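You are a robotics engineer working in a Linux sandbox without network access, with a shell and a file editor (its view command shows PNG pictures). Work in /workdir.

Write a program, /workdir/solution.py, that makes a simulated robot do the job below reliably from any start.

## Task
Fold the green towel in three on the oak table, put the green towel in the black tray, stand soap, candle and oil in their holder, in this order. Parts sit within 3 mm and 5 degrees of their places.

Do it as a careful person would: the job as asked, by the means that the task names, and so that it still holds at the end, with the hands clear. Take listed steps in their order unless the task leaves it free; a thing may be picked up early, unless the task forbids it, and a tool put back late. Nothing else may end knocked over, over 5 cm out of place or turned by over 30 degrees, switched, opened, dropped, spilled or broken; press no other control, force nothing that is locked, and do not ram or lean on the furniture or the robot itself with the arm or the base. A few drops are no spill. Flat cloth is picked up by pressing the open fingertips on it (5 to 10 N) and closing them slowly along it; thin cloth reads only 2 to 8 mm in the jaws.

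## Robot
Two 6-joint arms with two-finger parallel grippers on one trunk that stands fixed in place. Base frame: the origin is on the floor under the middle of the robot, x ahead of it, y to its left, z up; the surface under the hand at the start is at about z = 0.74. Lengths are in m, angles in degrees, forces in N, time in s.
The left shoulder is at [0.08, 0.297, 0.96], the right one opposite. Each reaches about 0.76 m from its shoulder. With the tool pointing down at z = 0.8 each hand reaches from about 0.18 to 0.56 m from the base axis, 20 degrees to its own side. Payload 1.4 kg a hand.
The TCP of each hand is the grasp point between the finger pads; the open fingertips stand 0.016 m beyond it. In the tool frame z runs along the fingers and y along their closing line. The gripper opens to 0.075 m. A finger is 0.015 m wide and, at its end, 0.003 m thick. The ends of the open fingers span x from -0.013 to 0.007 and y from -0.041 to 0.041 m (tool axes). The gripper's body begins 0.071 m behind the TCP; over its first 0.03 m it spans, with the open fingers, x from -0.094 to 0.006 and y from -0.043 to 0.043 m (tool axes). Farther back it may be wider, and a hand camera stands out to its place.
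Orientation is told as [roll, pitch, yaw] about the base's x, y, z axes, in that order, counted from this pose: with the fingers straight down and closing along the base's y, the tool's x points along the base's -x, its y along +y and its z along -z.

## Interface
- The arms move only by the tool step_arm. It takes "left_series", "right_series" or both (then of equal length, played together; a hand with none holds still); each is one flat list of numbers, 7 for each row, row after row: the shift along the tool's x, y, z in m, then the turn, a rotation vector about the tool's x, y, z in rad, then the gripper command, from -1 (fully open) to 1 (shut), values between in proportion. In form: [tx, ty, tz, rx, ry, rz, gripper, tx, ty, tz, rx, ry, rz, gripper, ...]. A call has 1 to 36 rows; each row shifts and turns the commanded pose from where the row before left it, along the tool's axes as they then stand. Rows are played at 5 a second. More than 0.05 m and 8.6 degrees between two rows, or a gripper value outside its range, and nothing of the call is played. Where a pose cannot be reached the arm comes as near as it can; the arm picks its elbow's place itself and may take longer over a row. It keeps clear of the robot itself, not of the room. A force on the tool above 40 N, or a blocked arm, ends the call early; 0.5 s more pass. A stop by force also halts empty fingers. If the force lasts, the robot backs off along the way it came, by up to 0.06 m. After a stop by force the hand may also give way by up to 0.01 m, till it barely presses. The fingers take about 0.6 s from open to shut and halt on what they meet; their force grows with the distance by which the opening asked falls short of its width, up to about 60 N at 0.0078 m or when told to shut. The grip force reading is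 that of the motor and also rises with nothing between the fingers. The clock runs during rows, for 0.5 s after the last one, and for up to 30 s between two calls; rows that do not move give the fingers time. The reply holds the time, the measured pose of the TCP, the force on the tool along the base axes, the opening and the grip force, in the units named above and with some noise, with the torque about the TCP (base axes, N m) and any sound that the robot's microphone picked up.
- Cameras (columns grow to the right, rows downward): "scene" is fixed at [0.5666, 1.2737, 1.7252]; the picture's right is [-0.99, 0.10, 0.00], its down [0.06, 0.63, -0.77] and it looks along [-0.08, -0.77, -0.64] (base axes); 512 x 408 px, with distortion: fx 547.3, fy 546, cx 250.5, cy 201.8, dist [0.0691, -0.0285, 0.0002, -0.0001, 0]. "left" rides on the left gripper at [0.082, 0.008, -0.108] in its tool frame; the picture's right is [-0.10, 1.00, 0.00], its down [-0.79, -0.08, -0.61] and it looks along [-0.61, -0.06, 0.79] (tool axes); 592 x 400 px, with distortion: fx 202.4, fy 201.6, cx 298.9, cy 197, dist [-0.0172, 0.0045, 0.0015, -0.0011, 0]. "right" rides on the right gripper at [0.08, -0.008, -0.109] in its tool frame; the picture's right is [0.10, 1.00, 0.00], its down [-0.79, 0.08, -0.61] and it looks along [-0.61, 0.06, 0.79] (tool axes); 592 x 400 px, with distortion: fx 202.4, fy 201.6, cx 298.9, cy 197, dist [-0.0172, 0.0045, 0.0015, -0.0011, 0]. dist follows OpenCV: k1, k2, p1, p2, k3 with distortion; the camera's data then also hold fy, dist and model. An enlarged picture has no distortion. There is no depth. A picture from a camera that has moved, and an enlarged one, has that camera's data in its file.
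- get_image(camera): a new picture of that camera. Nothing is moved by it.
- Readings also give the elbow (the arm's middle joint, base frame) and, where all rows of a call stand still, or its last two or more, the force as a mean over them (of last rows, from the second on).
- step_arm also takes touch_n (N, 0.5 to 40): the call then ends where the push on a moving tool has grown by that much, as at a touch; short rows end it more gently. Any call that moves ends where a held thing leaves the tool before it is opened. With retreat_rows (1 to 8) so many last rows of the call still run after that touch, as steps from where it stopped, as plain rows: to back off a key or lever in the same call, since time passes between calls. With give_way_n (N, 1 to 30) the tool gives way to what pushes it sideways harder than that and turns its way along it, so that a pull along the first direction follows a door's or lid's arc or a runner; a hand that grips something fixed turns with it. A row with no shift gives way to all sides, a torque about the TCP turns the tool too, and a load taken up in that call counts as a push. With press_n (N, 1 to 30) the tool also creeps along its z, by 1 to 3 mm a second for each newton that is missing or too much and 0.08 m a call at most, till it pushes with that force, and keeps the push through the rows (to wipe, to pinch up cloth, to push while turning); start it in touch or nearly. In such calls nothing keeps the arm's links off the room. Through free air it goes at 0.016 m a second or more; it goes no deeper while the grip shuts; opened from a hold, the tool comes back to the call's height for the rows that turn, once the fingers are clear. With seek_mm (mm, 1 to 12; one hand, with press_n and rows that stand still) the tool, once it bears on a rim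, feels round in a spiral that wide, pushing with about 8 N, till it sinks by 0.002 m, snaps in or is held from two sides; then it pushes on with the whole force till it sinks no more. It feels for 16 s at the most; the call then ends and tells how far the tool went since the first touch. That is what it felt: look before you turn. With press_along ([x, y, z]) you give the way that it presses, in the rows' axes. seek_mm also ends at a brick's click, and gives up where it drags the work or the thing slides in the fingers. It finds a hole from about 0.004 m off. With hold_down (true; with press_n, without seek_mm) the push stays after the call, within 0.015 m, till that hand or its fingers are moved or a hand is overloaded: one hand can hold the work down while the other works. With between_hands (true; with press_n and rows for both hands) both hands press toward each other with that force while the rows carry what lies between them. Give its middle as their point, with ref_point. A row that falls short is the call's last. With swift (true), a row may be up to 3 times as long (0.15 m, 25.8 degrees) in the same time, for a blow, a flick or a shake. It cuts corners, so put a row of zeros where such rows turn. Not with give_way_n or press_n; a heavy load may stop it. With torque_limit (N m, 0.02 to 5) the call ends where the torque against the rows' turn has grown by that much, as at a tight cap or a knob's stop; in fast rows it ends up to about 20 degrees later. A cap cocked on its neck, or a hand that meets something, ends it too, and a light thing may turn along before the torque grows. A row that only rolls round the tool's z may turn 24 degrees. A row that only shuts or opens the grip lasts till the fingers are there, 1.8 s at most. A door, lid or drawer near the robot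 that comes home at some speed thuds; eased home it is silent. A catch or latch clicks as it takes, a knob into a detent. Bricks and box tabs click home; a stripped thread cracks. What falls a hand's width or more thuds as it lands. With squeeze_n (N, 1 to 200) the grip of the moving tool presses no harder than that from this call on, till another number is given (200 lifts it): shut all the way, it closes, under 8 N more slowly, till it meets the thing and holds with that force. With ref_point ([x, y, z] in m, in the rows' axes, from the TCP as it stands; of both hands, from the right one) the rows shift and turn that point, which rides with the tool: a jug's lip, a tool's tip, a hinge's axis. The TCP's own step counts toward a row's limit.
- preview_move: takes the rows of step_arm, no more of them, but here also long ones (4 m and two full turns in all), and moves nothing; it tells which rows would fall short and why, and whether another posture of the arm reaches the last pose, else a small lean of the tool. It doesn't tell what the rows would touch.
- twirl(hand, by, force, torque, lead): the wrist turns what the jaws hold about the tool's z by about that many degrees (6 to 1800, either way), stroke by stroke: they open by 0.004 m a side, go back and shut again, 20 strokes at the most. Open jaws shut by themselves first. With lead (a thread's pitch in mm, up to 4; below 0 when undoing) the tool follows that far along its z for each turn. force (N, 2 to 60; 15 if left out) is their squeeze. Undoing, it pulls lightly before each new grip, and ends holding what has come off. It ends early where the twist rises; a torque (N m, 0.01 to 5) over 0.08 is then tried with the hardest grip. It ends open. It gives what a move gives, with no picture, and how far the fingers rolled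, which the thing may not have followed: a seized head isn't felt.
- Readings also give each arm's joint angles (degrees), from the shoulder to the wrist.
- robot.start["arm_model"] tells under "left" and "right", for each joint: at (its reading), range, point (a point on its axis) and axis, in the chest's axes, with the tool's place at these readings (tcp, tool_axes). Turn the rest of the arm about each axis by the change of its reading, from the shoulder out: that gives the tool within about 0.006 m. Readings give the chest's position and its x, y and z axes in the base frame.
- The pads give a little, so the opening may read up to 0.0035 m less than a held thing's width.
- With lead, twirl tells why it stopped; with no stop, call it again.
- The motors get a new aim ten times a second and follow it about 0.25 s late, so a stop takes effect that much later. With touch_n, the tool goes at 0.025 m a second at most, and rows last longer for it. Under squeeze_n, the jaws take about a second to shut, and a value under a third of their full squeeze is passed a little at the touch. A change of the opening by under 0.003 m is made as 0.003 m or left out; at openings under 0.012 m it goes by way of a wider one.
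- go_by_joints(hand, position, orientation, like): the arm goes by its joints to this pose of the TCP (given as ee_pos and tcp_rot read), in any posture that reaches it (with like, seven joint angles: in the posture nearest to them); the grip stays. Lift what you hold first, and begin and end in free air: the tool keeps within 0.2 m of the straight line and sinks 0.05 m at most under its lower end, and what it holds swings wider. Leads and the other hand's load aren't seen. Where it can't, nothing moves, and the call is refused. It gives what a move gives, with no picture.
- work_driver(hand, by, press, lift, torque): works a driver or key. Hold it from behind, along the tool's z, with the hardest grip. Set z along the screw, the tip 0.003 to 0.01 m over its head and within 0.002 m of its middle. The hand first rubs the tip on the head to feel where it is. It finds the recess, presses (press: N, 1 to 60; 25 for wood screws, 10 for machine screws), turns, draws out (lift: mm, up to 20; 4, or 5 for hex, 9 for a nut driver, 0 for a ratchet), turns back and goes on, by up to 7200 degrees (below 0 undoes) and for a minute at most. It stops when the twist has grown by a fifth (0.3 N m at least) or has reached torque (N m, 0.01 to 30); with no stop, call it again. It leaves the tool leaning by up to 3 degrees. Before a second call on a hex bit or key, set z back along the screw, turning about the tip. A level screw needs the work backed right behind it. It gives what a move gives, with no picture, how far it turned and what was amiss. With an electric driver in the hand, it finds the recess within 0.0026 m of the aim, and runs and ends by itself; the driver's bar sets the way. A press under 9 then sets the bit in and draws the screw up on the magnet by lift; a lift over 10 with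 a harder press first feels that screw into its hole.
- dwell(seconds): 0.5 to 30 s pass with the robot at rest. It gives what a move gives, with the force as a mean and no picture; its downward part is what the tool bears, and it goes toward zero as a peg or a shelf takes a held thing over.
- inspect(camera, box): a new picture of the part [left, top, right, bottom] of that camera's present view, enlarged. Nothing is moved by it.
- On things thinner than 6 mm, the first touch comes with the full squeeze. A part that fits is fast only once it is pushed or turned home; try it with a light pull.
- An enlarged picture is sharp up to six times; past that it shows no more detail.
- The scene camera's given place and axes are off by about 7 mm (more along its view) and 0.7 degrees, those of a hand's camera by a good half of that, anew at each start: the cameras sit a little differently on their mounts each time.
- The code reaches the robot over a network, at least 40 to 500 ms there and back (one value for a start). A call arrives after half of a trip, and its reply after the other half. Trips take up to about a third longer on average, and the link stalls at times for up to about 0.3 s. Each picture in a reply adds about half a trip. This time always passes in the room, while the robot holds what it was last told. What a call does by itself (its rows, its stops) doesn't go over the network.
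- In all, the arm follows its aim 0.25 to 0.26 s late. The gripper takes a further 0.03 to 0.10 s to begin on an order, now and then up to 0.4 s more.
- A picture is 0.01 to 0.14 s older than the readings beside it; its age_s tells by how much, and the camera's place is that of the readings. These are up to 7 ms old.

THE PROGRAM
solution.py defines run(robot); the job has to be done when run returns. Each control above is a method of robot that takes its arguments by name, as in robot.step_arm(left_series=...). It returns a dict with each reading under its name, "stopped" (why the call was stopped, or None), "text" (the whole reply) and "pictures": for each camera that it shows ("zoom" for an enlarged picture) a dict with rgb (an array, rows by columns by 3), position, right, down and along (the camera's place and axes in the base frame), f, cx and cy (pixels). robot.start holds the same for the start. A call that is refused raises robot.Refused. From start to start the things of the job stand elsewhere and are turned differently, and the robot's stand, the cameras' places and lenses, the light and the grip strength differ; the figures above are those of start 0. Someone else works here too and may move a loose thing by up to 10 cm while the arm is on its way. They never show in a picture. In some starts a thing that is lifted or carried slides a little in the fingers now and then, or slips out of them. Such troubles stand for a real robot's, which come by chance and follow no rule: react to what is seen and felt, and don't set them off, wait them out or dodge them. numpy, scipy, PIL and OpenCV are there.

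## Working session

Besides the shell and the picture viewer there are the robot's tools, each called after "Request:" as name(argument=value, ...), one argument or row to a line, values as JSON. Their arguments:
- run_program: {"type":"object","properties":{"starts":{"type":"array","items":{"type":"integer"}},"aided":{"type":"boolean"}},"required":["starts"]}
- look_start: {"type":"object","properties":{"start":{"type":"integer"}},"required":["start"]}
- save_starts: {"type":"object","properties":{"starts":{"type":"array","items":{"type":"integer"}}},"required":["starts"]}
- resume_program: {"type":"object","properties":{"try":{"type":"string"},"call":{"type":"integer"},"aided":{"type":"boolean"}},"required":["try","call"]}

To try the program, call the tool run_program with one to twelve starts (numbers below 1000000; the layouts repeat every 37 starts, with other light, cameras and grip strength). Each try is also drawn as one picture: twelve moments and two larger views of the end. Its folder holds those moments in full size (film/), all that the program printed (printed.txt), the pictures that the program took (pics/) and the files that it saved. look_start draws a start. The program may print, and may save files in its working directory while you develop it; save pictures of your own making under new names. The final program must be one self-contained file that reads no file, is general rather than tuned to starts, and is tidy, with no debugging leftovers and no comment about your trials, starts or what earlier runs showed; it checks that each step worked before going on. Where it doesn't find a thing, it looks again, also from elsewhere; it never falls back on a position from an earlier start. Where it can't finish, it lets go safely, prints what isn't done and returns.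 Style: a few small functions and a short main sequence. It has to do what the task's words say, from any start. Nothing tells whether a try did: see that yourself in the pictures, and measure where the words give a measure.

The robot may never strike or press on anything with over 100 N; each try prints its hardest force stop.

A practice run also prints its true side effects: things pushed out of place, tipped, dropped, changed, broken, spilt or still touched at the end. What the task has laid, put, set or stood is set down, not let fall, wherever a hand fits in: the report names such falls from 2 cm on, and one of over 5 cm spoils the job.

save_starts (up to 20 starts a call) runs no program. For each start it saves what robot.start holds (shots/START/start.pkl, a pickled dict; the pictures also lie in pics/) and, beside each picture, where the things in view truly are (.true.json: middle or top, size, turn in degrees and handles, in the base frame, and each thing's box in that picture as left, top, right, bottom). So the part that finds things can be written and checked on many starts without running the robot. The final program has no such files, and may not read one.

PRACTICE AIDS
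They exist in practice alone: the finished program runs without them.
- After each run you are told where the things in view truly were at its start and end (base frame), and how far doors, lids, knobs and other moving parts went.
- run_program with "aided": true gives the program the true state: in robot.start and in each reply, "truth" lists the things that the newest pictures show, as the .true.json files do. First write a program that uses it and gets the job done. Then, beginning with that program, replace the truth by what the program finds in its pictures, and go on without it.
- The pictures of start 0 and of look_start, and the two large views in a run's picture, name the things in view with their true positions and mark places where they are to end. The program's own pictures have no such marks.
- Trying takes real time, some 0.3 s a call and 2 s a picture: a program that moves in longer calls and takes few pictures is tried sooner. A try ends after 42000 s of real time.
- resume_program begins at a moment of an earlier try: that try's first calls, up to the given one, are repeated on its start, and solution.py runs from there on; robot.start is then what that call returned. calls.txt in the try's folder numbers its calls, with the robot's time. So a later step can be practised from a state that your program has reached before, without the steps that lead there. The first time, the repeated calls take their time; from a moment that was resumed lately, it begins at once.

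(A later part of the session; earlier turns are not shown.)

```bash
cd /workdir && cat dev/p5_towel.py dev/p6_lane.py dev/p7_fold.py
```

```text
# ---------------------------------------------------------------- seeing cloth

LENGTH, WIDTH = 0.48, 0.29
GRAIN = 0.002
Tip = namedtuple("Tip", "point inward bluntness")


def disc(radius):
    line = np.arange(-int(radius), int(radius) + 1)
    return (np.hypot(*np.meshgrid(line, line)) <= radius).astype(np.uint8)


def hidden_by_arms(cell, view):
    image = view.hidden.astype(np.uint8)
    for arm in cell.arms:
        balls = arm.balls(arm.T)[:10 if arm is view.source else None]
        for ball in balls[apply(inverse(view.T), balls[:, :3])[:, 2] > 0.1]:
            middle = np.clip(view.pixels(ball[:3]), -1e4, 1e4).astype(int).tolist()
            cv2.circle(image, middle, int(ball[3] * view.scale(ball[:3])), 1, -1)
    return image


class Plan:
    """The towel seen from above: the part of the table that is covered by it in every view that shows that part."""

    def __init__(self, cell, views, middle, half=0.4):
        self.views, self.T = views, pose(at(middle, TABLE + 0.004))
        self.grid = plan_grid(self.T, half, GRAIN)
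        green, cream, bare = np.zeros((3, *self.grid.shape[:2]), bool)
        for view in views:
            pixels = view.pixels(self.grid)
            shown = view.shows(pixels, 1) & (sample(hidden_by_arms(cell, view), pixels) < 0.5)
            is_green, is_cream = (sample(view.mask(colour), pixels) > 0.5 for colour in ("towel", "hem"))
            green, cream = green | shown & is_green, cream | shown & is_cream
            bare |= shown & ~is_green & ~is_cream
        self.unseen = ~(green | cream | bare)
        green &= outside(cell.table.T, TABLE_SIZE, self.grid) < 0.005
        cream &= (outside(cell.holder.T, HOLDER_SIZE, self.grid) > 0.005) & (cv2.dilate(green.astype(np.uint8), disc(11)) > 0)
        cloth = cv2.morphologyEx(((green | cream) & ~bare).astype(np.uint8), cv2.MORPH_CLOSE, disc(2))
        loops = cv2.findContours(cv2.morphologyEx(cloth, cv2.MORPH_OPEN, disc(1)), cv2.RETR_EXTERNAL, cv2.CHAIN_APPROX_NONE)[0]
        self.loop = max(loops, key=cv2.contourArea)[:, 0] if loops else np.zeros((1, 2), np.int32)
        self.mask = cv2.fillPoly(0 * cloth, [self.loop], 1) > 0
        self.area = self.mask.sum() * GRAIN ** 2
        self.outline = self.grid[tuple(self.loop.T[::-1])]

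    def cell_of(self, point):
        return (np.asarray(point) - self.grid[0, 0])[..., :2] / GRAIN

    @cached_property
    def tips(self):
        """The points of the outline that stick out, the sharpest first."""
        kernel, places = disc(0.03 / GRAIN), tuple(self.loop.T[::-1])
        offsets = np.meshgrid(*[np.arange(len(kernel)) - len(kernel) // 2] * 2)
        share, dx, dy = (cv2.filter2D((self.mask | self.unseen).astype(np.float32), -1, kernel * weight / kernel.sum())[places]
                         for weight in (1, *offsets))
        tips = []
        for i in np.argsort(share):
            if share[i] < 0.4 and all(norm(self.outline[i] - tip.point) > 0.04 for tip in tips):
                tips.append(Tip(self.outline[i], unit([dx[i], dy[i], 0]), float(share[i])))
        return tips


def look_down(cell, arm, point, height=0.3, toward=None):
    """Take a hand over a point of the table, short of it, and look at it."""
    toward = arm.bearing(point) if toward is None else toward
    for back in np.arange(0.0, 0.4, 0.02):
        T = looking_at(at(point, TABLE), at(point, TABLE + height) - back * heading(toward), toward)
        if arm.slack(T) > 8:
            travel({arm: T}, rest=1)
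            return arm.look()
    raise Failed(f"the {arm.name} hand cannot look at the towel")


# ---------------------------------------------------------------- handling cloth

PAD = np.array([-0.003, 0.0, TIP])


def yaw_of(T):
    """How far a tool is turned about its own axis, counted as if it pointed straight down."""
    axis = np.cross(T[:3, 2], -UP)
    return azimuth(-turn(unit(axis) * np.arccos(np.clip(-T[2, 2], -1, 1))) @ T[:3, 0])


def carry(routes, yaws=None, step=0.035, rest=0):
    """Lead the fingertips of one hand, or of both in step, through lists of points; the hands lean as they must."""
    paths = {}
    for arm, route in routes.items():
        route = [arm.tip] + list(route)
        points = np.vstack([np.linspace(a, b, 7)[1:] for a, b in zip(route, route[1:])])
        start = wrap(yaw_of(arm.T) - arm.bearing(arm.tip))
        end = start if yaws is None else wrap(yaws[arm] - arm.bearing(points[-1]))
        turns = np.interp(np.arange(len(points)), [-1, min(11, len(points) - 1)], [start, end])
        paths[arm] = [arm.leaning(point, arm.bearing(point) + np.clip(twist, -1.85, 1.85)) for point, twist in zip(points, turns)]
        if any(T is None for T in paths[arm]):
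            raise Failed(f"the {arm.name} hand cannot reach along its way")
    move(paths, step=step, rest=rest)


def pinch_pose(cell, arm, point, yaw, leeway=0):
    """A pose with both fingertips level on a point, turned about as asked; None if there is none in reach."""
    obstacles, choices = cell.obstacles(cell.tray), []
    for twist, flip, tilt in product(range(-leeway, leeway + 1, 15), (0, np.pi), range(-32, 37, 4)):
        T = pose(point, tool(yaw + flip + rad(twist), rad(tilt))) @ pose(-PAD)
        if min(arm.slack(T), arm.slack(shifted(T, 0.03 * UP)) + 4) > 8 and clearance(T, 0.05, obstacles) > 0.01:
            choices.append((abs(tilt) + abs(twist) / 3 + abs(joints_for(arm.shoulder, T)[0][5]), T))
    return min(choices, key=lambda entry: entry[0])[1] if choices else None


def holds_cloth(arm):
    return 0.001 < arm.width < 0.025


def pinch(arm, T, opening, force=7):
    """Press the open fingertips on the cloth and close them slowly along it; returns whether cloth comes up."""
    arm.opening = opening
    move({arm: [shifted(T, 0.025 * UP), shifted(T, 0.007 * UP)]}, step=0.015, rest=1)
    openings = [opening] * 5 + list(np.linspace(opening, 0, 10)[1:]) + [0, 0]
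    play({arm: [(arm.read @ pose([0.0006 * (i % 2 == 0), 0, 0]), value) for i, value in enumerate(openings)]}, press_n=force)
    play({arm: [(shifted(arm.read, rise * UP), 0) for rise in (0, 0.008, 0.016, 0.02, 0.02)]})
    return holds_cloth(arm)


def let_go(*arms):
    set_jaws(arms, 0.04)
    move({arm: [shifted(arm.T, 0.02 * UP), arm.raised(arm.T, CLEAR)] for arm in arms})


def pinch_tip(cell, arm, tip, way):
    """Look closely at a tip of the towel and pinch it; way gives the pose and the opening for a tip."""
    for attempt in range(3):
        T, arm.opening = way(tip, attempt)
        if T is None:
            raise Failed("a corner of the towel is out of reach")
        if attempt:
            move({arm: [arm.raised(T, TABLE + 0.06)]}, rest=1)
        else:
            travel({arm: arm.raised(T, TABLE + 0.06)}, rest=1)
        plan = Plan(cell, [arm.look()], tip.point, 0.1)
        near = [seen for seen in plan.tips if norm(seen.point - tip.point) < 0.04 and seen.inward @ tip.inward > 0.5]
        show_plan(cell, plan, 'close', [tip.point]); log('close', [(s.point - tip.point).round(3)[:2] for s in near])
        if not near:
            raise Failed("a corner of the towel is not where it was")
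        tip = near[0]
        T, opening = way(tip, attempt)
        if T is not None and pinch(arm, T, opening):
            log('PINCH ok', attempt, round(1000 * arm.width, 1))
            return
        log('PINCH miss', attempt)
        set_jaws([arm], opening)
    raise Failed("the towel cannot be pinched")


# ---------------------------------------------------------------- opening the towel

HANG = np.array([0.43, 0.0, 1.48])
LOW_END = 0.93


def level_pose(arm, point, toward):
    """The pose with the TCP at a point and the fingers toward an azimuth, as nearly level as the arm allows."""
    poses = (pose(point, tool(toward, tilt)) for tilt in rad(range(90, 40, -2)))
    return next((T for T in poses if arm.slack(T) > 8), None)


def hanging_cloth(cell, views, top):
    """The points of the space under a hand that lie by green in at least two views, and far from it in none."""
    line = np.arange(-0.14, 0.141, 0.004)
    space = np.stack(np.meshgrid(top[0] + line, top[1] + line, np.arange(LOW_END - 0.08, top[2] - 0.1, 0.004), indexing="ij"), -1)
    votes = np.zeros(space.shape[:3])
    for view in views:
        pixels = view.pixels(space.reshape(len(line), -1, 3))
        shown = hidden_by_arms(cell, view) == 0
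        green = cv2.morphologyEx((view.mask("towel") & shown).astype(np.uint8), cv2.MORPH_OPEN, disc(1))
        near = cv2.dilate(green, disc(0.008 * view.scale(at(top, LOW_END)) + 0.5)) > 0
        votes += sample(np.where(near, 1, -10 * shown), pixels).reshape(votes.shape)
    labels, count = ndimage.label(votes > 1.5, np.ones((3, 3, 3)))
    if not count:
        raise Failed("no towel hangs from the hand")
    return space[labels == np.argmax(np.bincount(labels.ravel())[1:]) + 1]


def lowest_tip(cell, arm, top):
    """Look at the hanging towel from several sides; returns its lowest tip and the points that it fills."""
    views = []
    for toward in rad([-30, -55, -80]) * arm.side:
        move({arm: arm.arc(level_pose(arm, at(top, LOW_END + 0.03) - 0.18 * heading(toward), toward))}, rest=1)
        views.append(arm.look())
    points = hanging_cloth(cell, views + [cell.scene.look()], top)
    lowest = points[np.argmin(points[:, 2])]
    tip = at(points[(points[:, 2] < lowest[2] + 0.01) & (np.linalg.norm(points - lowest, axis=1) < 0.04)].mean(0), lowest[2])
    for v in views[::2]:
        im = img8(v); cv2.circle(im, tuple(v.pixels(tip).astype(int)), 5, (255, 255, 255))
    return tip, points


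def take_lowest(cell, holder):
    """Take the lowest tip of the towel that hangs from one hand with the other; returns the span between them."""
    arm = cell.other(holder)
    arm.opening = WIDEST
    tip, points = lowest_tip(cell, arm, holder.tip)
    if tip[2] > LOW_END + 0.04:
        carry({holder: [holder.tip + (LOW_END - tip[2]) * UP]}, rest=3)
        tip, points = lowest_tip(cell, arm, holder.tip)
    near = points[np.linalg.norm(points - tip, axis=1) < 0.06]
    grip = at(near[near[:, 2] < tip[2] + 0.02].mean(0), tip[2] + 0.022)
    sheet, bulk = unit(at(near.mean(0) - tip, 0)), points[points[:, 2] < tip[2] + 0.13].mean(0) - tip
    log('lowest', tip, sheet, bulk); corners(cell)
    toward = max(arm.bearing(tip) + rad(np.arange(-45, 21, 5)) * arm.side, key=lambda toward: (
        heading(toward) @ bulk + 0.04 * abs(heading(toward) @ sheet) + 0.1 * level_pose(arm, grip, toward)[2, 2]))
    move({arm: arm.arc(level_pose(arm, grip - 0.11 * heading(toward) - 0.01 * UP, toward))})
    move({arm: [level_pose(arm, grip - back * heading(toward), toward) for back in (0.06, 0.03, 0)]}, step=0.02)
    settle(arm, level_pose(arm, grip, toward), 0.003)
    handshot(arm, 'jaws'); log('toward', round(np.degrees(toward)))
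    set_jaws([arm], 0, 6)
    handshot(arm, 'shut')
    return norm(arm.T[:3, 3] - holder.tip)


def inward_yaws(cell, twist):
    return {arm: arm.bearing(HANG) - arm.side * twist for arm in cell.arms}


def swap(cell, holder, span):
    """Raise the lower hand and lower the upper one, which then lets go."""
    arm = cell.other(holder)
    ways = [0.43 * span * np.array([0, arm.side * np.sin(angle), -np.cos(angle)]) for angle in rad([30, 75, 120, 160])]
    middles = np.linspace((arm.tip + holder.tip) / 2, HANG - ways[-1], 5)[1:]
    carry({arm: middles + ways, holder: middles - ways}, inward_yaws(cell, rad(100)))
    set_jaws([holder], WIDEST)
    carry({holder: [holder.tip - 0.1 * heading(holder.bearing(holder.tip)) + [0, 0.05 * holder.side, 0]]})


# ---------------------------------------------------------------- where to fold

THIRD = LENGTH / 3
HOLD = WIDTH / 2 - 0.02


def patch(lane, near, far, right=-WIDTH / 2, left=WIDTH / 2):
    """Pose and size of a rectangle in a lane."""
    return lane @ pose([(near + far) / 2, (left + right) / 2, 0]), (far - near, left - right)


def in_the_way(cell, lane, points):
    return outside(*patch(lane, -0.12, 2 * THIRD + 0.1, -0.5, WIDTH / 2 + 0.12), points) < 0


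def lane_cost(cell, lane):
    """How poorly a lane suits: for want of room or reach, or for the items that stand in it."""
    place, size = patch(lane, 0, 2 * THIRD + 0.02)
    corners = apply(place, rectangle(size))
    rim = -outside(cell.table.T, TABLE_SIZE, corners).max()
    if rim < 0.02 or corners[:, 0].min() < 0.2:
        return np.inf
    room = [outside(place, size, thing.skin).min() for thing in (cell.tray, cell.holder)]
    reach = max(norm((apply(lane, [2 * THIRD, arm.side * HOLD, 0]) - arm.shoulder)[:2]) for arm in cell.arms)
    items = sum(in_the_way(cell, lane, cell.things[name].middle) for name in ITEMS)
    wants = np.maximum(0, [0.05 - rim, 0.25 - corners[:, 0].min(), 0.03 - room[0], 0.05 - room[1], reach - 0.54]) / 0.02
    return (wants ** 2) @ [2, 1, 3, 1.5, 0.3] + 0.5 * items + 3 * abs(azimuth(lane[:3, 0]))


def choose_lane(cell):
    """Where to lay the towel out: the middle of its near edge, with x pointing along it, away from the robot."""
    lanes = [upright([x, y, 0], rad(yaw)) for x, y, yaw in product(
        np.arange(0.22, 0.42, 0.01), np.arange(-0.36, 0.25, 0.01), range(-40, 41, 5))]
    return min(lanes, key=lambda lane: lane_cost(cell, lane))


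# ---------------------------------------------------------------- folding

def towel_plan(cell, middle=None, half=0.3):
    """Look at the towel from two sides; without a place to look at, search the table for it first."""
    park(*cell.arms)
    scene = cell.scene.look()
    if middle is None:
        plan = Plan(cell, [scene], cell.table.T[:3, 3], 0.7)
        if plan.area < 0.005:
            raise Failed("the towel is not to be seen")
        middle = (plan.outline.min(0) + plan.outline.max(0)) / 2
    views = [cell.scene.zoom(scene, at(middle, TABLE) + ring(half, 0)), look_down(cell, cell.right, middle, 0.34)]
    return Plan(cell, views, middle, half)


def across_tip(cell, arm, inset, leeway):
    """The way to pinch a tip with the fingers on either side of its middle line."""
    return lambda tip, attempt: (pinch_pose(cell, arm, tip.point + (inset + 0.005 * attempt) * tip.inward,
                                            azimuth(tip.inward), leeway), 0.046 + 0.005 * attempt)


def lift_heap(cell):
    """Pinch the sharpest tip of the towel and hang the towel from it; returns the arm that holds it."""
    plan = towel_plan(cell)
    choices = [(tip.bluntness + 0.5 * (1 + T[2, 2]) + 0.05 * arm.side, arm, T) for arm in cell.arms for tip in plan.tips
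               for T in [pinch_pose(cell, arm, tip.point + 0.024 * tip.inward, azimuth(tip.inward), 90)] if T is not None]
    if not choices:
        raise Failed("the towel is out of reach")
    _, arm, T = min(choices, key=lambda entry: entry[0])
    show_plan(cell, plan, 'heap', [T[:3, 3]])
    park(cell.other(arm))
    arm.opening = 0.045
    travel({arm: arm.raised(T, TABLE + 0.05)})
    if not pinch(arm, T, 0.045):
        raise Failed("the towel did not come up")
    middle = plan.grid[plan.mask].mean(0)
    carry({arm: [arm.tip + 0.06 * UP, at((middle + HANG) / 2, 1.0), at(HANG, 1.2), HANG]}, {arm: arm.bearing(HANG)}, rest=2)
    return arm


def take_diagonal(cell, holder):
    """Pass the towel from hand to hand till they hold opposite corners, the left the lower; returns the span."""
    for _ in range(6):
        span = take_lowest(cell, holder); log('SPAN', round(span, 3), cell.other(holder).width)
        if not holds_cloth(holder):
            raise Failed("the towel slipped out of the hand")
        if not holds_cloth(cell.other(holder)):
            set_jaws([cell.other(holder)], WIDEST)
        elif span > 0.49 and holder is cell.right:
            return span
        else:
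            swap(cell, holder, span)
            holder = cell.other(holder)
    raise Failed("no opposite corners of the towel were caught")


def lay_flaps(cell, span):
    """Lay the towel down by its diagonal so that a short edge lies open; returns that edge's two corners."""
    left, right = cell.arms
    x, y = cell.lane[0, 3] - 0.09, apply(cell.lane, [0.1, WIDTH / 2, 0])[1]
    first, across = np.array([x + 0.02, y, 1.1]), (span - 0.005) * heading(rad(-80))
    carry({left: [(left.tip + first) / 2 + [0, 0.03, 0], first], right: [(right.tip + first + across) / 2, first + across]},
          {left: rad(-90), right: rad(70)}, rest=1)
    way = np.array([[x + u, y, z] for u, z in ((0.02, 1.08), (0.03, 1.0), (0.12, 0.88), (0.19, 0.81), (0.23, 0.76))])
    carry({left: way, right: np.maximum(way + 0.99 * across, [0, -1, 0.78])}, step=0.025)
    held = left.tip
    let_go(left, right)
    plan = towel_plan(cell, held + [-0.05, -0.18, 0])
    log('tips', [((t.point - held)[:2].round(2).tolist(), round(t.bluntness, 2)) for t in plan.tips])
    tips = [min(plan.tips, key=lambda tip: norm(tip.point - held - offset)) for offset in ([0.03, 0.02, 0], [-0.14, -0.19, 0])]
    show_plan(cell, plan, 'flaps', [t.point for t in tips]); corners(cell); cell.extra['tips'] = [tuple(t) for t in tips]; save_state(cell, 'flaps')
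    return tips


def pinch_edge(cell, tips):
    """Pinch the two corners of a short edge, the first with the left hand."""
    for arm, tip, inset in zip(cell.arms, tips, (0.028, 0.035)):
        pinch_tip(cell, arm, tip, across_tip(cell, arm, inset, 45))


def lead_edge(cell, lane, way, hold, step=0.025, rest=0):
    """Carry the edge between the hands along the lane, through pairs of distance and height."""
    yaws = {arm: azimuth(lane[:3, 0]) - arm.side * rad(45) for arm in cell.arms}
    carry({arm: apply(lane, [[u, arm.side * hold, TABLE + h] for u, h in way]) for arm in cell.arms}, yaws, step, rest)
    if not all(holds_cloth(arm) for arm in cell.arms):
        raise Failed("a corner of the towel slipped out of the fingers")
```

```bash
cd /workdir && cat dev/p8_items.py dev/dbg.py dev/x6.py dev/show.py dev/lg.sh dev/t18.py dev/x7.py
```

```text
# ---------------------------------------------------------------- handling the items

GRIP_HEIGHT = {"soap": 0.042, "candle": 0.04, "oil": 0.044}
LIFT = 0.06
Hold = namedtuple("Hold", "cost T width")


def strain(arm, T, opening, obstacles):
    """How awkward a pose is for picking or placing; infinite if it is out of reach or too near to something."""
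    slack = min(arm.slack(T), arm.slack(shifted(T, LIFT * UP)))
    gap = min(clearance(T, opening, obstacles), lowest_point(T) - TABLE + 0.004) if slack > 7 else 0
    if gap < 0.004:
        return np.inf
    return 3 * (1 + T[2, 2]) + max(0, 1 - gap / 0.015) + max(0, 1 - slack / 25) + 0.05 * abs(joints_for(arm.shoulder, T)[0][5])


def best_holds(cell, arm, item, T, spare):
    """For each kind of grip, the least awkward hold on an item in some pose, with the jaws so much wider than it."""
    holds, obstacles = {}, cell.obstacles(item)
    for yaw, tilt in product(range(0, 360, 90 if item.name == "soap" else 15), range(-20, 61, 5)):
        grip = pose(GRIP_HEIGHT[item.name] * UP, tool(rad(yaw), rad(tilt)))
        width = item.size[1 if yaw % 180 == 0 else 0]
        cost = strain(arm, T @ grip, min(width + spare, WIDEST), obstacles) + 10 * width
        if cost < holds.get((tilt, width), [np.inf])[0]:
            holds[tilt, width] = Hold(cost, T @ grip, width)
    return holds


def best_transfer(cell, item, T, arms):
    """Cost, arm and the two holds of the best way to take an item to a pose with one grip; None if there is none."""
    choices = []
    for arm in arms:
        picks, places = best_holds(cell, arm, item, item.T, 0.03), best_holds(cell, arm, item, T, 0.012)
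        choices += [(picks[kind].cost + 1.5 * places[kind].cost, arm, picks[kind], places[kind]) for kind in picks if kind in places]
    return min(choices, key=lambda entry: entry[0], default=None)


def close_view(cell, arm, thing, border=0.03):
    """An enlarged view of a thing from a hand, without the parts that other items hide."""
    view = arm.zoom(arm.look(), surroundings(thing, border))
    for item in (cell.things[name] for name in ITEMS):
        if item is not thing and (thing is cell.holder or norm(item.middle - view.T[:3, 3]) < norm(thing.middle - view.T[:3, 3])):
            view.hidden |= view.cover(item.points, 0.004 * view.scale(item.middle))
    return view


def pick(cell, arm, item, hold):
    """Look at an item from just above its hold, take it and lift it; returns its pose in the hand."""
    grip = inverse(item.T) @ hold.T
    arm.opening = WIDEST
    travel({arm: shifted(hold.T, LIFT * UP)}, rest=2)
    view = close_view(cell, arm, item)
    before = item.T
    share = sharpen(item, view); show_fit(view, [item], 'pick'); log('pick', round(share, 2), (1000 * (item.T - before)[:2, 3]).round(1))
    if share < 0.4 or norm(item.T[:3, 3] - before[:3, 3]) > 0.012:
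        raise Failed(f"the {item.name} is not where it was")
    arm.opening = min(hold.width + 0.03, WIDEST)
    move({arm: [shifted(item.T @ grip, rise * UP) for rise in (0.035, 0.005)]}, step=0.02)
    settle(arm, item.T @ grip, 0.0015)
    play({arm: [(arm.read, 0)] * 3}, squeeze_n=20)
    if abs(arm.width - hold.width) > 0.006:
        raise Failed(f"the {item.name} is not between the fingers")
    held = inverse(arm.T) @ item.T
    held[1, 3] = 0
    move({arm: [shifted(arm.T, LIFT * UP)]}, step=0.025)
    return held


def bring(cell, arm, item, held, T):
    """Carry a held item above all things to a pose."""
    start, end = (shifted(U, (CLEAR - 0.02 - (U @ held)[2, 3]) * UP) for U in (arm.T, T @ inverse(held)))
    start, end = arm.raised(start, TABLE), arm.raised(end, TABLE)
    stations = [arm.raised(shifted(U, max(CLEAR - 0.02 - (U @ held)[2, 3], 0) * UP), CLEAR - 0.02) for U in arm.arc(end, start)]
    move({arm: [start] + stations + [T @ inverse(held)]}, step=0.03, rest=2)


def look_at_seat(cell, arm, item, held):
    """Fit the held item and the holder to the same picture; returns the item's pose in the hand."""
    item.T = arm.T @ held
    before = cell.holder.T
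    view = close_view(cell, arm, item, 0.01)
    share = refine(item, [view], (0.008, 0.004, 0.002), (0.0002, 0.0002, 0.003, 0.003, 0.003, 0.003)); show_fit(view, [item], 'held')
    view = close_view(cell, arm, cell.holder, 0.015)
    seen = refine(cell.holder, [view], (0.012, 0.006, 0.003)); show_fit(view, [cell.holder], 'seat')
    log('seat', round(share, 2), round(seen, 2), 'slid', (1000 * (item.T - arm.T @ held)[:3, 3]).round(1), np.degrees(turn_between(item.T, arm.T @ held)).round(1),
        'rel', (true_error(cell, item) - true_error(cell, cell.holder)).round(1))
    return inverse(arm.T) @ item.T


def seat_of(cell, item):
    return cell.holder.T @ pose([*SEATS[item.name], PLATE])


def lower(arm, force=4, rows=14, **options):
    """Let the hand sink straight down till it bears on something."""
    down = [float(v) for v in -arm.T[2, :3]]
    return play({arm: [(arm.read, arm.opening)] * rows}, press_n=force, press_along=down, **options)


def release(arm, width):
    set_jaws([arm], min(width + 0.012, WIDEST), 3, squeeze_n=200)
    move({arm: [shifted(arm.T, 0.02 * UP), shifted(arm.T, LIFT * UP)]}, step=0.02)


def stand_in_holder(cell, item):
    choice = best_transfer(cell, item, seat_of(cell, item), cell.arms)
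    if choice is None:
        raise Failed("no transfer")
    _, arm, first, last = choice
    log('PLAN', item.name, arm.name, 'tilt', round(np.degrees(np.arccos(-last.T[2, 2]))), last.width, round(first.cost, 2), round(last.cost, 2))
    park(cell.other(arm))
    in_holder = inverse(cell.holder.T) @ last.T @ inverse(first.T) @ item.T
    taken = pick(cell, arm, item, first)
    bring(cell, arm, item, taken, shifted(cell.holder.T @ in_holder, 0.035 * UP))
    for rise in (0.022, 0.018):
        held = look_at_seat(cell, arm, item, taken)
        settle(arm, shifted(cell.holder.T @ in_holder, rise * UP) @ inverse(held), 0.0007)
    log('aim', (1000 * (arm.T @ held - cell.holder.T @ in_holder)[:3, 3]).round(1))
    lower(arm)
    log('low', (1000 * (arm.T @ held - cell.holder.T @ in_holder)[:3, 3]).round(1))
    release(arm, last.width)
    item.T = cell.holder.T @ in_holder
    handshot(arm, 'placed'); log('TRUE', true_in_holder(cell, item))


# ---- development harness (not part of the final program)
import sys, time, pickle, traceback, os
np.set_printoptions(precision=3, suppress=True, linewidth=220)
NAMES={'table':'oak table','tray':'black tray','holder':'stone holder','soap':'guest soap','candle':'votive candle','oil':'bath oil','towel':'green towel'}
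class Spy:
    def __init__(s, robot):
        s.r, s.start, s.Refused, s.n, s.truth, s.t0 = robot, robot.start, robot.Refused, 0, {}, time.time()
        s.note(robot.start)
    def note(s, r):
        for t in r.get('truth', []) or []: s.truth[t['name']] = t
    def __getattr__(s, name):
        def call(**kw):
            t = time.time(); r = getattr(s.r, name)(**kw); s.n += 1; s.note(r)
            if 'time' in r and 'left_ee_pos' in r:
                arms = [a for a in ('left', 'right') if a + '_series' in kw]
                extra = [l for l in r['text'].split('\n') if not l.startswith(('left', 'right', 'chest', 'time', 'stopped'))]
                print('  #%d t=%.0f/%.0f' % (s.n, r['time'], time.time() - s.t0), *['%s%d %s w%.1f F%s' % (a[0].upper(), len(kw[a + '_series']) // 7, np.array(r[a + '_ee_pos']), 1000 * r[a + '_grip_width'], np.round(r[a + '_ft_force']).astype(int)) for a in arms],
                      {k: v for k, v in kw.items() if 'series' not in k} or '', (r['stopped'] or '')[:110], extra or '')
            return r
        return call
def log(*a): print(*a)
def save_state(cell, tag):
    d = dict(n=cell.robot.n, read=[a.read[:3, 3] for a in cell.arms], first=cell.scene.first, errors=[c.errors for c in (cell.left, cell.right, cell.scene)], things={k: t.T for k, t in cell.things.items()},
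             opening=[a.opening for a in cell.arms], start=cell.robot.start, extra=getattr(cell, 'extra', {}))
    pickle.dump(d, open('state_%s.pkl' % tag, 'wb')); print('STATE', tag, 'call', cell.robot.n)
def load_state(robot, tag):
    """Find the saved state that belongs to this resumed moment."""
    import glob
    now = robot.start
    for f in sorted(glob.glob('/workdir/runs/*/state_%s.pkl' % tag), reverse=True):
        d = pickle.load(open(f, 'rb'))
        if 'read' not in d or max(norm(p - now[a + '_ee_pos']) for p, a in zip(d['read'], ('left', 'right'))) > 0.0006: continue
        print('loaded', f)
        robot.start = d['start']; cell = Cell(robot); robot.n = d['n']
        for c, e in zip((cell.left, cell.right, cell.scene), d['errors']): c.errors = e
        for k, T in d['things'].items(): cell.things[k].T = T
        for a, o in zip(cell.arms, d['opening']): a.take(now); a.opening = o
        cell.extra = d['extra']
        return cell
def truth(cell, name):
    return cell.robot.truth.get(NAMES[name])
def mine(cell, p):
    """True points in the calibrated frame."""
    return apply(upright(0, cell.scene.errors[6]), p) + getattr(cell, 'extra', {}).get('gauge', 0)
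def report_things(cell):
    cell.extra['gauge'] = 0
    cell.extra['gauge'] = at(np.mean([cell.things[n].T[:3, 3] - mine(cell, truth(cell, n)['centre']) for n in ('soap', 'candle')], 0), 0)
    for n, t in cell.things.items():
        k = truth(cell, n) or (cell.robot.truth.get('guest tray') if n == 'tray' else None)
        if k and t.T is not None:
            print('   ', n, ((t.T[:2, 3] - mine(cell, k.get('centre', k.get('top')))[:2]) * 1000).round(1),
                  round(wrap(np.degrees(azimuth(t.T[:3, 0]) - cell.scene.errors[6]) - k['yaw'] - (90 if n in ('table', 'tray') else 0), 360 if n == 'holder' else 180), 1))
def img8(v): return np.ascontiguousarray((np.clip(v.rgb if hasattr(v, 'rgb') else v, 0, 1) * 255).astype(np.uint8))
SHOT = [0]
def shot(im, tag):
    SHOT[0] += 1; cv2.imwrite('dbg_%02d_%s.png' % (SHOT[0], tag), (im if getattr(im, 'dtype', 0) == np.uint8 else img8(im))[..., ::-1])
def run(robot):
    sys.stdout = open('log.txt', 'w', buffering=1)
    try: experiment(Spy(robot))
    except Exception: traceback.print_exc(file=sys.stdout); print('EXC', file=sys.stderr)
def corners(cell, tag=None, c=None, size=0.36):
    v = cell.scene.look()
    t = truth(cell, 'towel')
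    k = mine(cell, np.array(t['own_corners'])) if t else np.zeros((0, 3))
    if t: print('TOWEL', tag, k.round(3).tolist(), t['lies_open'], t['top_z'])
    if tag:
        m = mine(cell, t['centre']) if c is None else np.array(c)
        z = cell.scene.zoom(v, [m + d for d in ring(size, 0, count=8) * 0.8] + [m + [0, 0, 0.1]]); im = img8(z)
        for i, p in enumerate(z.pixels(k)): cv2.putText(im, str(i), tuple(np.clip(p, -999, 999).astype(int)), 0, 0.5, (255, 0, 0), 1)
        shot(im, tag)
    return k
def handshot(arm, tag):
    shot(img8(arm.look())[:300, 100:490].copy(), tag)
def show_plan(cell, plan, tag, marks=()):
    """Top view: robot at the bottom, its left on the left."""
    v = plan.views[-1]; im = img8(sample(v.rgb, v.pixels(plan.grid)))
    cv2.drawContours(im, cv2.findContours(plan.mask.astype(np.uint8), cv2.RETR_LIST, cv2.CHAIN_APPROX_NONE)[0], -1, (0, 0, 255), 1)
    px = lambda p: tuple(int(round(a)) for a in plan.cell_of(p))
    for tip in plan.tips: cv2.line(im, px(tip.point), px(tip.point + 0.03 * tip.inward), (0, 255, 255), 1)
    for p in marks: cv2.circle(im, px(p), 7, (255, 255, 255), 1)
    t = truth(cell, 'towel')
    if t:
        for i, p in enumerate(mine(cell, np.array(t['own_corners']))): cv2.circle(im, px(p), 2, (255, 0, 0) if p[2] < 0.76 else (255, 0, 255), -1)
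    shot(np.ascontiguousarray(im.transpose(1, 0, 2)[::-1, ::-1]), tag)
def true_pose(cell, thing):
    k = truth(cell, thing.name)
    if k: return upright(mine(cell, k.get('centre', k.get('top'))), rad(k.get('yaw', 0)) + cell.scene.errors[6])
def true_error(cell, thing):
    T = true_pose(cell, thing)
    if T is not None: return np.r_[1000 * (thing.middle - T[:3, 3]), wrap(np.degrees(azimuth(thing.T[:3, 0]) - azimuth(T[:3, 0])), 180) * (thing.name in ('soap', 'holder'))].round(1)
def true_in_holder(cell, item):
    H, T = true_pose(cell, cell.holder), true_pose(cell, item)
    if T is not None:
        R = inverse(H) @ T; return item.name, (1000 * (R[:2, 3] - SEATS[item.name])).round(1), round(T[2, 3] - item.size[2] / 2 - TABLE, 4), round(wrap(np.degrees(azimuth(R[:3, 0])), 180), 1)
def show_fit(view, things, tag):
    im = img8(view); im[view.hidden] //= 2
    for t in things:
        loops = [t.outline(view)] + (RIMS if t.name == 'holder' else [])
        for l in loops: cv2.polylines(im, [(np.clip(view.pixels(apply(t.T, l)), -1e4, 1e4) * 16).round().astype(np.int32)], True, (0, 255, 255), 1, cv2.LINE_AA, 4)
    shot(im, tag)
def tauten(cell, n=10):
    L, R = cell.arms; pulls = []; d = unit(at(L.tip - R.tip, 0)); out = []
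    for i in range(n):
        r = cell.robot.step_arm(left_series=[*(L.read[:3, :3].T @ d * 0.004), 0, 0, 0, 1] + [0, 0, 0, 0, 0, 0, 1], right_series=[*(R.read[:3, :3].T @ d * -0.004), 0, 0, 0, 1] + [0, 0, 0, 0, 0, 0, 1])
        L.take(r); R.take(r); pulls.append((np.array(r['right_ft_force']) - r['left_ft_force']) @ d / 2)
        out.append('%.3f:%.1f' % (norm(L.tip - R.tip), pulls[-1]))
        if pulls[-1] > min(pulls) + 3.5: break
    print('tauten', *out)
    return norm(L.tip - R.tip)
def attempt(f, *a):
    try: return f(*a) or True
    except Failed as e: print('FAILED', f.__name__, e, [x.name for x in traceback.extract_tb(e.__traceback__)][1:])
def free_edge(cell, tag, pic=False):
    v = cell.scene.look(); t = truth(cell, 'towel'); k = apply(inverse(cell.lane), mine(cell, np.array(t['own_corners'])))
    k[:, 2] -= TABLE
    print(tag, (1000 * k[cell.extra['free']]).round().astype(int).tolist(), t['lies_open'], *([t['top_z']] if pic else []))
    if pic: shot(cell.scene.zoom(v, apply(cell.lane, rectangle((0.3, 0.34), 0.76, (0.08, 0)))), tag)
WAYS = {
 'a': ([(0.2, 0.48), (0.13, 0.43), (0.0, 0.31), (-0.04, 0.28)], [(0.02, 0.27), (0.12, 0.2), (0.19, 0.12)], [(0.12, 0.13), (0.05, 0.07), (0.02, 0.025)]),
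 'b': ([(0.2, 0.48), (0.13, 0.43), (0.0, 0.30), (-0.06, 0.22)], [(0.04, 0.22), (0.15, 0.19), (0.2, 0.12)], [(0.12, 0.13), (0.05, 0.07), (0.02, 0.025)]),
 'c': ([(0.2, 0.48), (0.13, 0.43), (0.0, 0.30), (-0.04, 0.25)], [(0.04, 0.24), (0.12, 0.17), (0.18, 0.10)], [(0.12, 0.11), (0.05, 0.07), (0.02, 0.025)])}
def zigzag(cell, tips):
    pinch_edge(cell, tips); lane = cell.lane
    lead_edge(cell, lane, [(0.1, 0.16), (0.12, 0.3), (0.2, 0.53)], HOLD - 0.014, 0.035, rest=2)
    hold = tauten(cell, 7) / 2 - 0.004
    k = corners(cell, 'hang2', apply(lane, [0.2, 0, 1.0]), 0.4); cell.extra['free'] = np.argsort(k[:, 2])[:2]; cell.extra['hold'] = hold; save_state(cell, 'hang')
    for n, name in enumerate('abc'):
        if n: lead_edge(cell, lane, [(0.08, 0.2), (0.2, 0.53)], hold, 0.035, rest=2)
        for i, way in enumerate(WAYS[name]):
            lead_edge(cell, lane, way, hold, rest=1); free_edge(cell, name + str(i), i > 0)
    let_go(*cell.arms)
    plan = towel_plan(cell, apply(lane, [0.08, 0, 0]), 0.22)
    show_plan(cell, plan, 'fold2'); corners(cell, 'folded', None, 0.2); save_state(cell, 'folded')
    return plan
def drop(cell):
    holding = [a for a in cell.arms if a.opening == 0 and a.width > 0.001]
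    if len(holding) == 2: set_jaws([holding.pop(int(holding[0].tip[2] > holding[1].tip[2]))], WIDEST)
    for a in cell.arms:
        if a not in holding: set_jaws([a], WIDEST); park(a)
    for a in holding:
        carry({a: [apply(cell.lane, [0.1, 0, max(a.tip[2], 0.9)]), apply(cell.lane, [0.1, 0, 1.0]), apply(cell.lane, [0.0, 0.1 * a.side, 0.8])]}); let_go(a)
def experiment(robot):
    cell = Cell(robot); cell.extra = {}
    get_bearings(cell); report_things(cell)
    cell.lane = cell.extra['lane'] = choose_lane(cell) @ pose([0.07, 0, 0]); save_state(cell, 'cal')
    def towel():
        return zigzag(cell, lay_flaps(cell, take_diagonal(cell, lift_heap(cell))))
    for i in range(3):
        if attempt(towel): break
        corners(cell, 'fail'); attempt(drop, cell)
    save_state(cell, 'items')
    for n in ITEMS:
        for i in range(2):
            survey(cell, ITEMS[ITEMS.index(n):])
            if attempt(stand_in_holder, cell, cell.things[n]): break
            set_jaws(cell.arms, WIDEST)
    park(*cell.arms)
import sys,glob,os,fnmatch
from PIL import Image, ImageDraw
# usage: show.py run[,run] 'pattern[,pattern]' w [cols] -> tmp/a.png ; one row per start
runs=sys.argv[1].split(',');pats=sys.argv[2].split(',');w=int(sys.argv[3]);cols=int(sys.argv[4]) if len(sys.argv)>4 else 99
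rows=[]
for r in runs:
    for d in sorted(glob.glob('/workdir/runs/%s*'%(r.zfill(3) if r.isdigit() else r))):
        fs=[f for f in sorted(glob.glob(d+'/dbg_*.png')) if any(fnmatch.fnmatch(os.path.basename(f)[4:-4].split('_',1)[1],p) for p in pats)]
        rows+=[fs[i:i+cols] for i in range(0,len(fs),cols)]
h=int(w*0.8);W=Image.new('RGB',(w*max(map(len,rows)),h*len(rows)))
for j,fs in enumerate(rows):
  for k,f in enumerate(fs):
    im=Image.open(f).convert('RGB');s=min(w/im.width,h/im.height);im=im.resize((int(im.width*s),int(im.height*s)),Image.LANCZOS);ImageDraw.Draw(im).text((3,3),f.split('/')[3].replace('start','s')+' '+os.path.basename(f)[4:-4],fill=(255,255,0));W.paste(im,(w*k,h*j))
W.save('/workdir/tmp/a.png');print(W.size)
#!/bin/bash
# lg.sh run [start] [from] [to]: compact log
cd /workdir; for d in runs/$(printf %03d $1)_start${2:-*}; do echo "=== $d"; sed -n "/${3:-STATE cal}/,/${4:-NEVER}/p" $d/log.txt | sed -E 's/^  (#[0-9]+) .*stopped in (row [0-9]+) \(([a-z]+) hand\): (.{0,28}).*/STOP \1 \2 \3 \4/' | grep -E -v "^  #|^    |^Traceback|^STATE|${X:-NEVER}" | cut -c1-170 | tr '\n' ';' | sed -E 's/TOWEL None/T/g; s/array|np.float64//g; s/, / /g; s/([^0-9])0\./\1./g; s/  */ /g; s/\[ /[/g; s/ \]/]/g'; echo; done
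exec(open('/workdir/dev/off.py').read())
import re,collections
out=pickle.load(open('runs/019_start24/previews.pkl','rb')); c=fake_cell(24); A={'left':c.left,'right':c.right}
def verdict(t,n):
    l=[x for x in t.split('\n') if x.startswith(n)]
    if not l: return 'ok',0,0
    m=re.search(r'row (\d): ([^;]*); short by ([\d.]+) m and ([\d.]+)',l[0]); return m.group(2)[-14:],int(m.group(1)),float(m.group(3))
if __name__=='__main__':
    for g,_,r in out[:350]:
        T=g['left']; v=verdict(r['text'],'left'); q,s=joints_for(c.left.shoulder,T)
        if v[0]!='ok' and (T[0,3]>0.24 or 'body' not in v[0]): print(v,T[:3,3],np.degrees(q).round(),round(s),'minx',apply(T,np.vstack(hand_parts(.045)+(CAMERA_BODY,)))[:,0].min().round(3))
    print('ok with least slack',sorted([round(joints_for(c.left.shoulder,g['left'])[1],1) for g,_,r in out[:350] if 'every' in r['text']])[:12])
    rows=[]
    for g,_,r in out[350:]:
        vs=[verdict(r['text'],n) for n in A]
        if any('body' in v[0] or 'end' in v[0] for v in vs): continue
        rows.append((gap_between(c.left.balls(g['left']),c.right.balls(g['right'])),norm(g['left'][:3,3]-g['right'][:3,3]),any(v[0]!='ok' for v in vs)))
    rows=np.array(rows); print('bad gaps',np.sort(rows[rows[:,2]>0,0])[-12:]); print('ok gaps',np.sort(rows[rows[:,2]==0,0])[:25]); print('bad dist',np.sort(rows[rows[:,2]>0,1])[-12:])
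    rgb,T,f,cc,H=pickle.load(open('runs/019_start24/hand.pkl','rb'))
    v=c.scene.view_of(c.robot.start['pictures']['scene']); v.rgb,v.T,v.f,v.c,v.dist=rgb,T,f,cc,np.zeros(5); im=np.ascontiguousarray((np.clip(rgb,0,1)**0.6*255).astype(np.uint8))
    for part in hand_parts(.075)+(CAMERA_BODY,): cv2.polylines(im,[cv2.convexHull(v.pixels(apply(H,part)).astype(np.int32))],True,(0,255,255),1)
    for b in c.left.balls(H): cv2.circle(im,tuple(v.pixels(b[:3]).astype(int)),int(b[3]*v.scale(b[:3])),(255,0,0),1)
    sheet([im],1,700)
def row(arm, T): return [float(v) for v in [*apply(inverse(arm.read), T[:3, 3]), *turn_between(arm.read, T), 1 - 2 * 0.045 / WIDEST]]
def experiment(robot):
    cell = Cell(robot); cell.extra = {}; L, R = cell.arms
    rng = np.random.default_rng(1); out = []
    park(L, R)
    def rand(arm, lo, hi, tilt=50, twist=110):
        while True:
            p = rng.uniform(lo, hi); b = arm.bearing(p)
            T = pose(p, tool(b + rad(rng.uniform(-twist, twist)), rad(rng.uniform(-15, tilt)), b + rad(rng.uniform(-60, 60))))
            if arm.slack(T) > -4: return T
    def ask(goals):
        rows = {}
        for arm, T in goals.items():
            last, rows[arm.name + '_series'] = arm.read, []
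            for U in arm.arc(T, arm.read)[3::4][:-1] + [T]:
                rows[arm.name + '_series'] += [float(v) for v in [*apply(inverse(last), U[:3, 3]), *turn_between(last, U), -0.2]]; last = U
        try: r = robot.r.preview_move(**rows)
        except robot.Refused as e: r = {'text': 'REFUSED ' + str(e)}
        out.append(({a.name: T for a, T in goals.items()}, {a.name: a.read for a in cell.arms}, {k: v for k, v in r.items() if k != 'pictures'}))
    for i in range(250): ask({L: rand(L, [0.15, -0.3, 0.76], [0.75, 0.6, 1.0], 70)})
    for i in range(100): ask({L: rand(L, [0.2, -0.2, 1.0], [0.6, 0.4, 1.5], 110)})
    for i in range(500):
        a = rand(L, [0.25, -0.15, 0.76], [0.58, 0.25, 0.9], 35)
        ask({L: a, R: rand(R, a[:3, 3] + [-0.22, -0.3, -0.0], a[:3, 3] + [0.1, -0.08, 0.08], 25)})
    pickle.dump(out, open('previews.pkl', 'wb'))
    move({L: L.arc(pose([0.4, 0.2, 0.9], tool(0)))}, rest=2); v = cell.scene.look(); z = cell.scene.zoom(v, L.T[:3, 3] + [0, 0, 0.12] + ring(0.2, 0))
    pickle.dump((z.rgb, z.T, z.f, z.c, L.T), open('hand.pkl', 'wb'))
```

```bash
cd /workdir && python dev/show.py 18 'a1,a2,b1,b2,c1,c2,hang2,folded,fold2,flaps' 260 6; dev/lg.sh 18 '*' 'STATE items'; cat dev/off.py
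```

```text
(1560, 1456)
=== runs/018_start12
STOP #119 row 16 right the held thing left the tool; File "solution.py" line 1453 in run; File "solution.py" line 1548 in experiment; File "solution.py" line 881 in survey; File "solution.py" line 838 in park; File "solution.py" line 832 in travel; File "solution.py" line 481 in move;<run_path>.Failed: a move was stopped: stopped in row 16 (right hand): the held thing left the tool; the commanded pose is now the measured one;
=== runs/018_start16
PLAN soap left tilt 25 .018 .9 1.05;pick 1.0 [1.3 -.6];seat .5 .81 slid [-.2 .1 -.1] [-. -.1 .1] rel [-.1 -.9 -.2 -.7];seat .5 .76 slid [-.8 -.2 -.1] [. -. .] rel [-.1 -.8 .1 -.3];aim [-.3 .2 17.6];low [.3 -.8 -.2];TRUE ('soap' ([.8 .1]) (.016) (.0));PLAN candle left tilt 25 .046 .75 1.31;pick 1.0 [.2 .5];seat .61 .43 slid [-1.1 -.1 1.7] [-. -. -.] rel [-2.2 -1. 1.3 -.2];seat .61 .41 slid [-1.4 .1 1.7] [-. -. -.] rel [-2.7 -1.2 1.5 -.2];aim [-2.2 -.3 14.9];low [-2.2 -1. 1.3];TRUE ('candle' ([1. 1.6]) (.0155) (-26.0));PLAN oil left tilt 40 .033 1.52 1.45;pick .8 [. -.1];seat .15 .2 slid [.1 .7 2.4] [. -. -.] rel [-2.5 -.3 2.8 -.1];seat .23 .21 slid [-. .1 -.1] [-. -. -.] rel [-4.4 -1.4 1.4 .1];aim [-1.1 -.6 15.9];low [-1.8 .5 12.1];TRUE ('oil' ([-11.9 -1.8]) (.019) (78.0));
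=== runs/018_start19
 File "solution.py" line 1453 in run; File "solution.py" line 1548 in experiment; File "solution.py" line 881 in survey; File "solution.py" line 838 in park; File "solution.py" line 832 in travel; File "solution.py" line 484 in move;<run_path>.Failed: the left hand did not get where it was sent;
=== runs/018_start24
PLAN soap left tilt 5 .018 .2 .55;pick 1.0 [1.3 .3];seat .46 .67 slid [-.4 -.8 .6] [.2 -. .1] rel [-.8 -.7 .6 .8];seat .47 .76 slid [-.5 -.6 .9] [. . .] rel [-.3 -.9 .7 .];aim [-.1 .6 18.4];low [. .8 11.1];TRUE ('soap' ([.7 -.1]) (.016) (-1.0));PLAN candle left tilt 5 .046 .47 .88;pick 1.0 [.5 1.4];STOP #192 row 4 left the held thing left the tool;FAILED stand_in_holder a move was stopped: stopped in row 4 (left hand): the held thing left the tool; the commanded pose is now the measured one ['stand_in_holder' 'bri;PLAN candle left tilt 5 .046 .47 .88;pick 1.0 [.1 1.4];seat .6 .63 slid [. -1.4 -2.4] [-. . -.] rel [.3 -2.2 2.1 .6];seat .58 .61 slid [.2 -1.3 -2.1] [-.1 -. .] rel [.1 -2.4 2. .5];aim [.5 .3 18.4];low [.5 -1.3 2.8];TRUE ('candle' ([.9 1.]) (.0155) (-56.0));PLAN oil left tilt 15 .033 .94 .69;pick .93 [1.4 .1];FAILED stand_in_holder the left hand did not get where it was sent ['stand_in_holder' 'pick' 'move'];PLAN oil left tilt 15 .033 .93 .69;pick .81 [-.4 1.];seat .51 .18 slid [2.7 1.4 -3.4] [. .1 .] rel [2. 1. -1. .7];seat .58 .24 slid [2. 1. -3.] [.1 . .] rel [1.9 .4 -1.3 .5];aim [.5 -. 18.1];low [1.4 .9 -.7];TRUE ('oil' ([.1 .3]) (.016) (17.0));
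=== runs/018_start26
PLAN soap left tilt 10 .018 .58 .6;pick 1.0 [1.1 -2.];seat .48 .78 slid [-.7 -. .7] [-. -. .] rel [-.1 -.7 1.1 .2];seat .46 .71 slid [-1.2 -.4 1.1] [. -. -.] rel [-1.4 -.7 1.8 -.1];aim [.1 -.2 17.9];low [1. .1 11.3];TRUE ('soap' ([-.3 .1]) (.021) (1.0));PLAN candle left tilt 10 .046 .51 .87;pick 1.0 [-.2 -.1];seat .57 .63 slid [-.8 -1.2 1.4] [. -. -.] rel [-.6 -2.5 2.3 .5];seat .56 .62 slid [-1. -1.7 1.9] [-. . -.] rel [-.9 -2.8 2.1 .4];aim [-.4 .3 18.3];low [-.4 -2.1 2.8];TRUE ('candle' ([.9 .7]) (.0155) (57.0));PLAN oil left tilt 20 .033 .52 .85;pick .77 [-.1 -.1];seat .37 .29 slid [1.3 1.1 1.2] [-. -. -.] rel [.9 -.7 1.1 .6];seat .41 .31 slid [-.3 .2 -5.2] [-. -. -.] rel [. -.7 -3.8 .6];aim [-.2 -.5 17.8];low [1.7 -.1 6.2];TRUE ('oil' ([-6.9 6.6]) (.019) (-55.0));
=== runs/018_start28
PLAN soap left tilt 0 .018 .19 .49;pick 1.0 [1.1 1.5];seat .56 .68 slid [-.2 .1 .3] [-. -. .] rel [.3 .2 .2 .2];seat .56 .65 slid [-.2 -.1 .2] [-. -. .] rel [-.2 .3 .4 .1];aim [-.7 -.1 18.1];low [.2 .2 .2];TRUE ('soap' ([.2 -.]) (.016) (.0));PLAN candle left tilt 0 .046 .46 .86;pick .06 [13. 1.4];FAILED stand_in_holder the candle is not where it was ['stand_in_holder' 'pick'];PLAN candle left tilt 0 .046 .46 .86;pick 1.0 [.1 1.2];seat .57 .65 slid [-.5 .2 -1.5] [-. . .] rel [-.6 1. 1.7 -.2];seat .54 .63 slid [-1.2 .5 -.9] [. . .] rel [-.6 .5 2.7 -.3];aim [-.5 .1 17.8];low [-.5 .7 3.];TRUE ('candle' ([-.1 -.7]) (.0155) (-32.0));PLAN oil left tilt 0 .033 .33 .57;pick .86 [-.1 .6];seat .4 .6 slid [1.8 3.1 -1.5] [. . -.] rel [1.2 1.5 -2.1 -.2];seat .33 .59 slid [. . .7] [-. . .] rel [-.6 -1. .5 -.1];aim [-2.3 . 16.];low [-.3 -.1 .8];TRUE ('oil' ([.2 .5]) (.016) (22.0));
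# offline helpers
import glob
exec(''.join(open(f).read() for f in sorted(glob.glob('/workdir/dev/p[0-9]_*.py'))))
import pickle,json,time,sys
from PIL import Image
np.set_printoptions(precision=3,suppress=True,linewidth=220)
NAMES={'table':'oak table','tray':'black tray','holder':'stone holder','soap':'guest soap','candle':'votive candle','oil':'bath oil','towel':'green towel'}
def load(d):
    out=[]
    with open(d+'/dump.pkl','rb') as f:
        while True:
            try: out.append(pickle.load(f))
            except EOFError: return out
class Fake:
    def __init__(s,start): s.start=start
def img(v): return np.ascontiguousarray((np.clip(v.rgb,0,1)*255).astype(np.uint8))
def sheet(ims,cols,w,path='/workdir/tmp/a.png'):
    h=max(int(im.shape[0]*w/im.shape[1]) for im in ims);W=Image.new('RGB',(w*min(cols,len(ims)),h*((len(ims)+cols-1)//cols)))
    for k,im in enumerate(ims): W.paste(Image.fromarray(im).resize((w,int(im.shape[0]*w/im.shape[1])),Image.LANCZOS),(w*(k%cols),h*(k//cols)))
    W.save(path)
def draw(im,v,pts,col=(0,255,255),closed=True):
    cv2.polylines(im,[(np.clip(v.pixels(pts),-1e4,1e4)*16).round().astype(np.int32)],closed,col,1,cv2.LINE_AA,4)
def true_things(truth):
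    th=new_things();tr={t['name']:t for t in truth}
    for n,t in th.items():
        k=tr.get(NAMES[n]) or (tr.get('guest tray') if n=='tray' else None)
        if k: t.T=upright(at(k.get('centre',k.get('top')),TABLE),rad(k['yaw']+(90 if n in('table','tray') else 0)))
    return th
def picture(f):
    p=json.load(open(f[:-4]+'.json'));p['rgb']=np.asarray(Image.open(f).convert('RGB'));return p
def fake_cell(st): return Cell(Fake(pickle.load(open(f'/workdir/shots/{st}/start.pkl','rb'))))
def run_cell(d,tag='cal'):
    s=pickle.load(open(f'{d}/state_{tag}.pkl','rb')); c=Cell(Fake(s['start']))
    for cam,e in zip((c.left,c.right,c.scene),s['errors']): cam.errors=e
    for k,T in s['things'].items(): c.things[k].T=T
    return c
```

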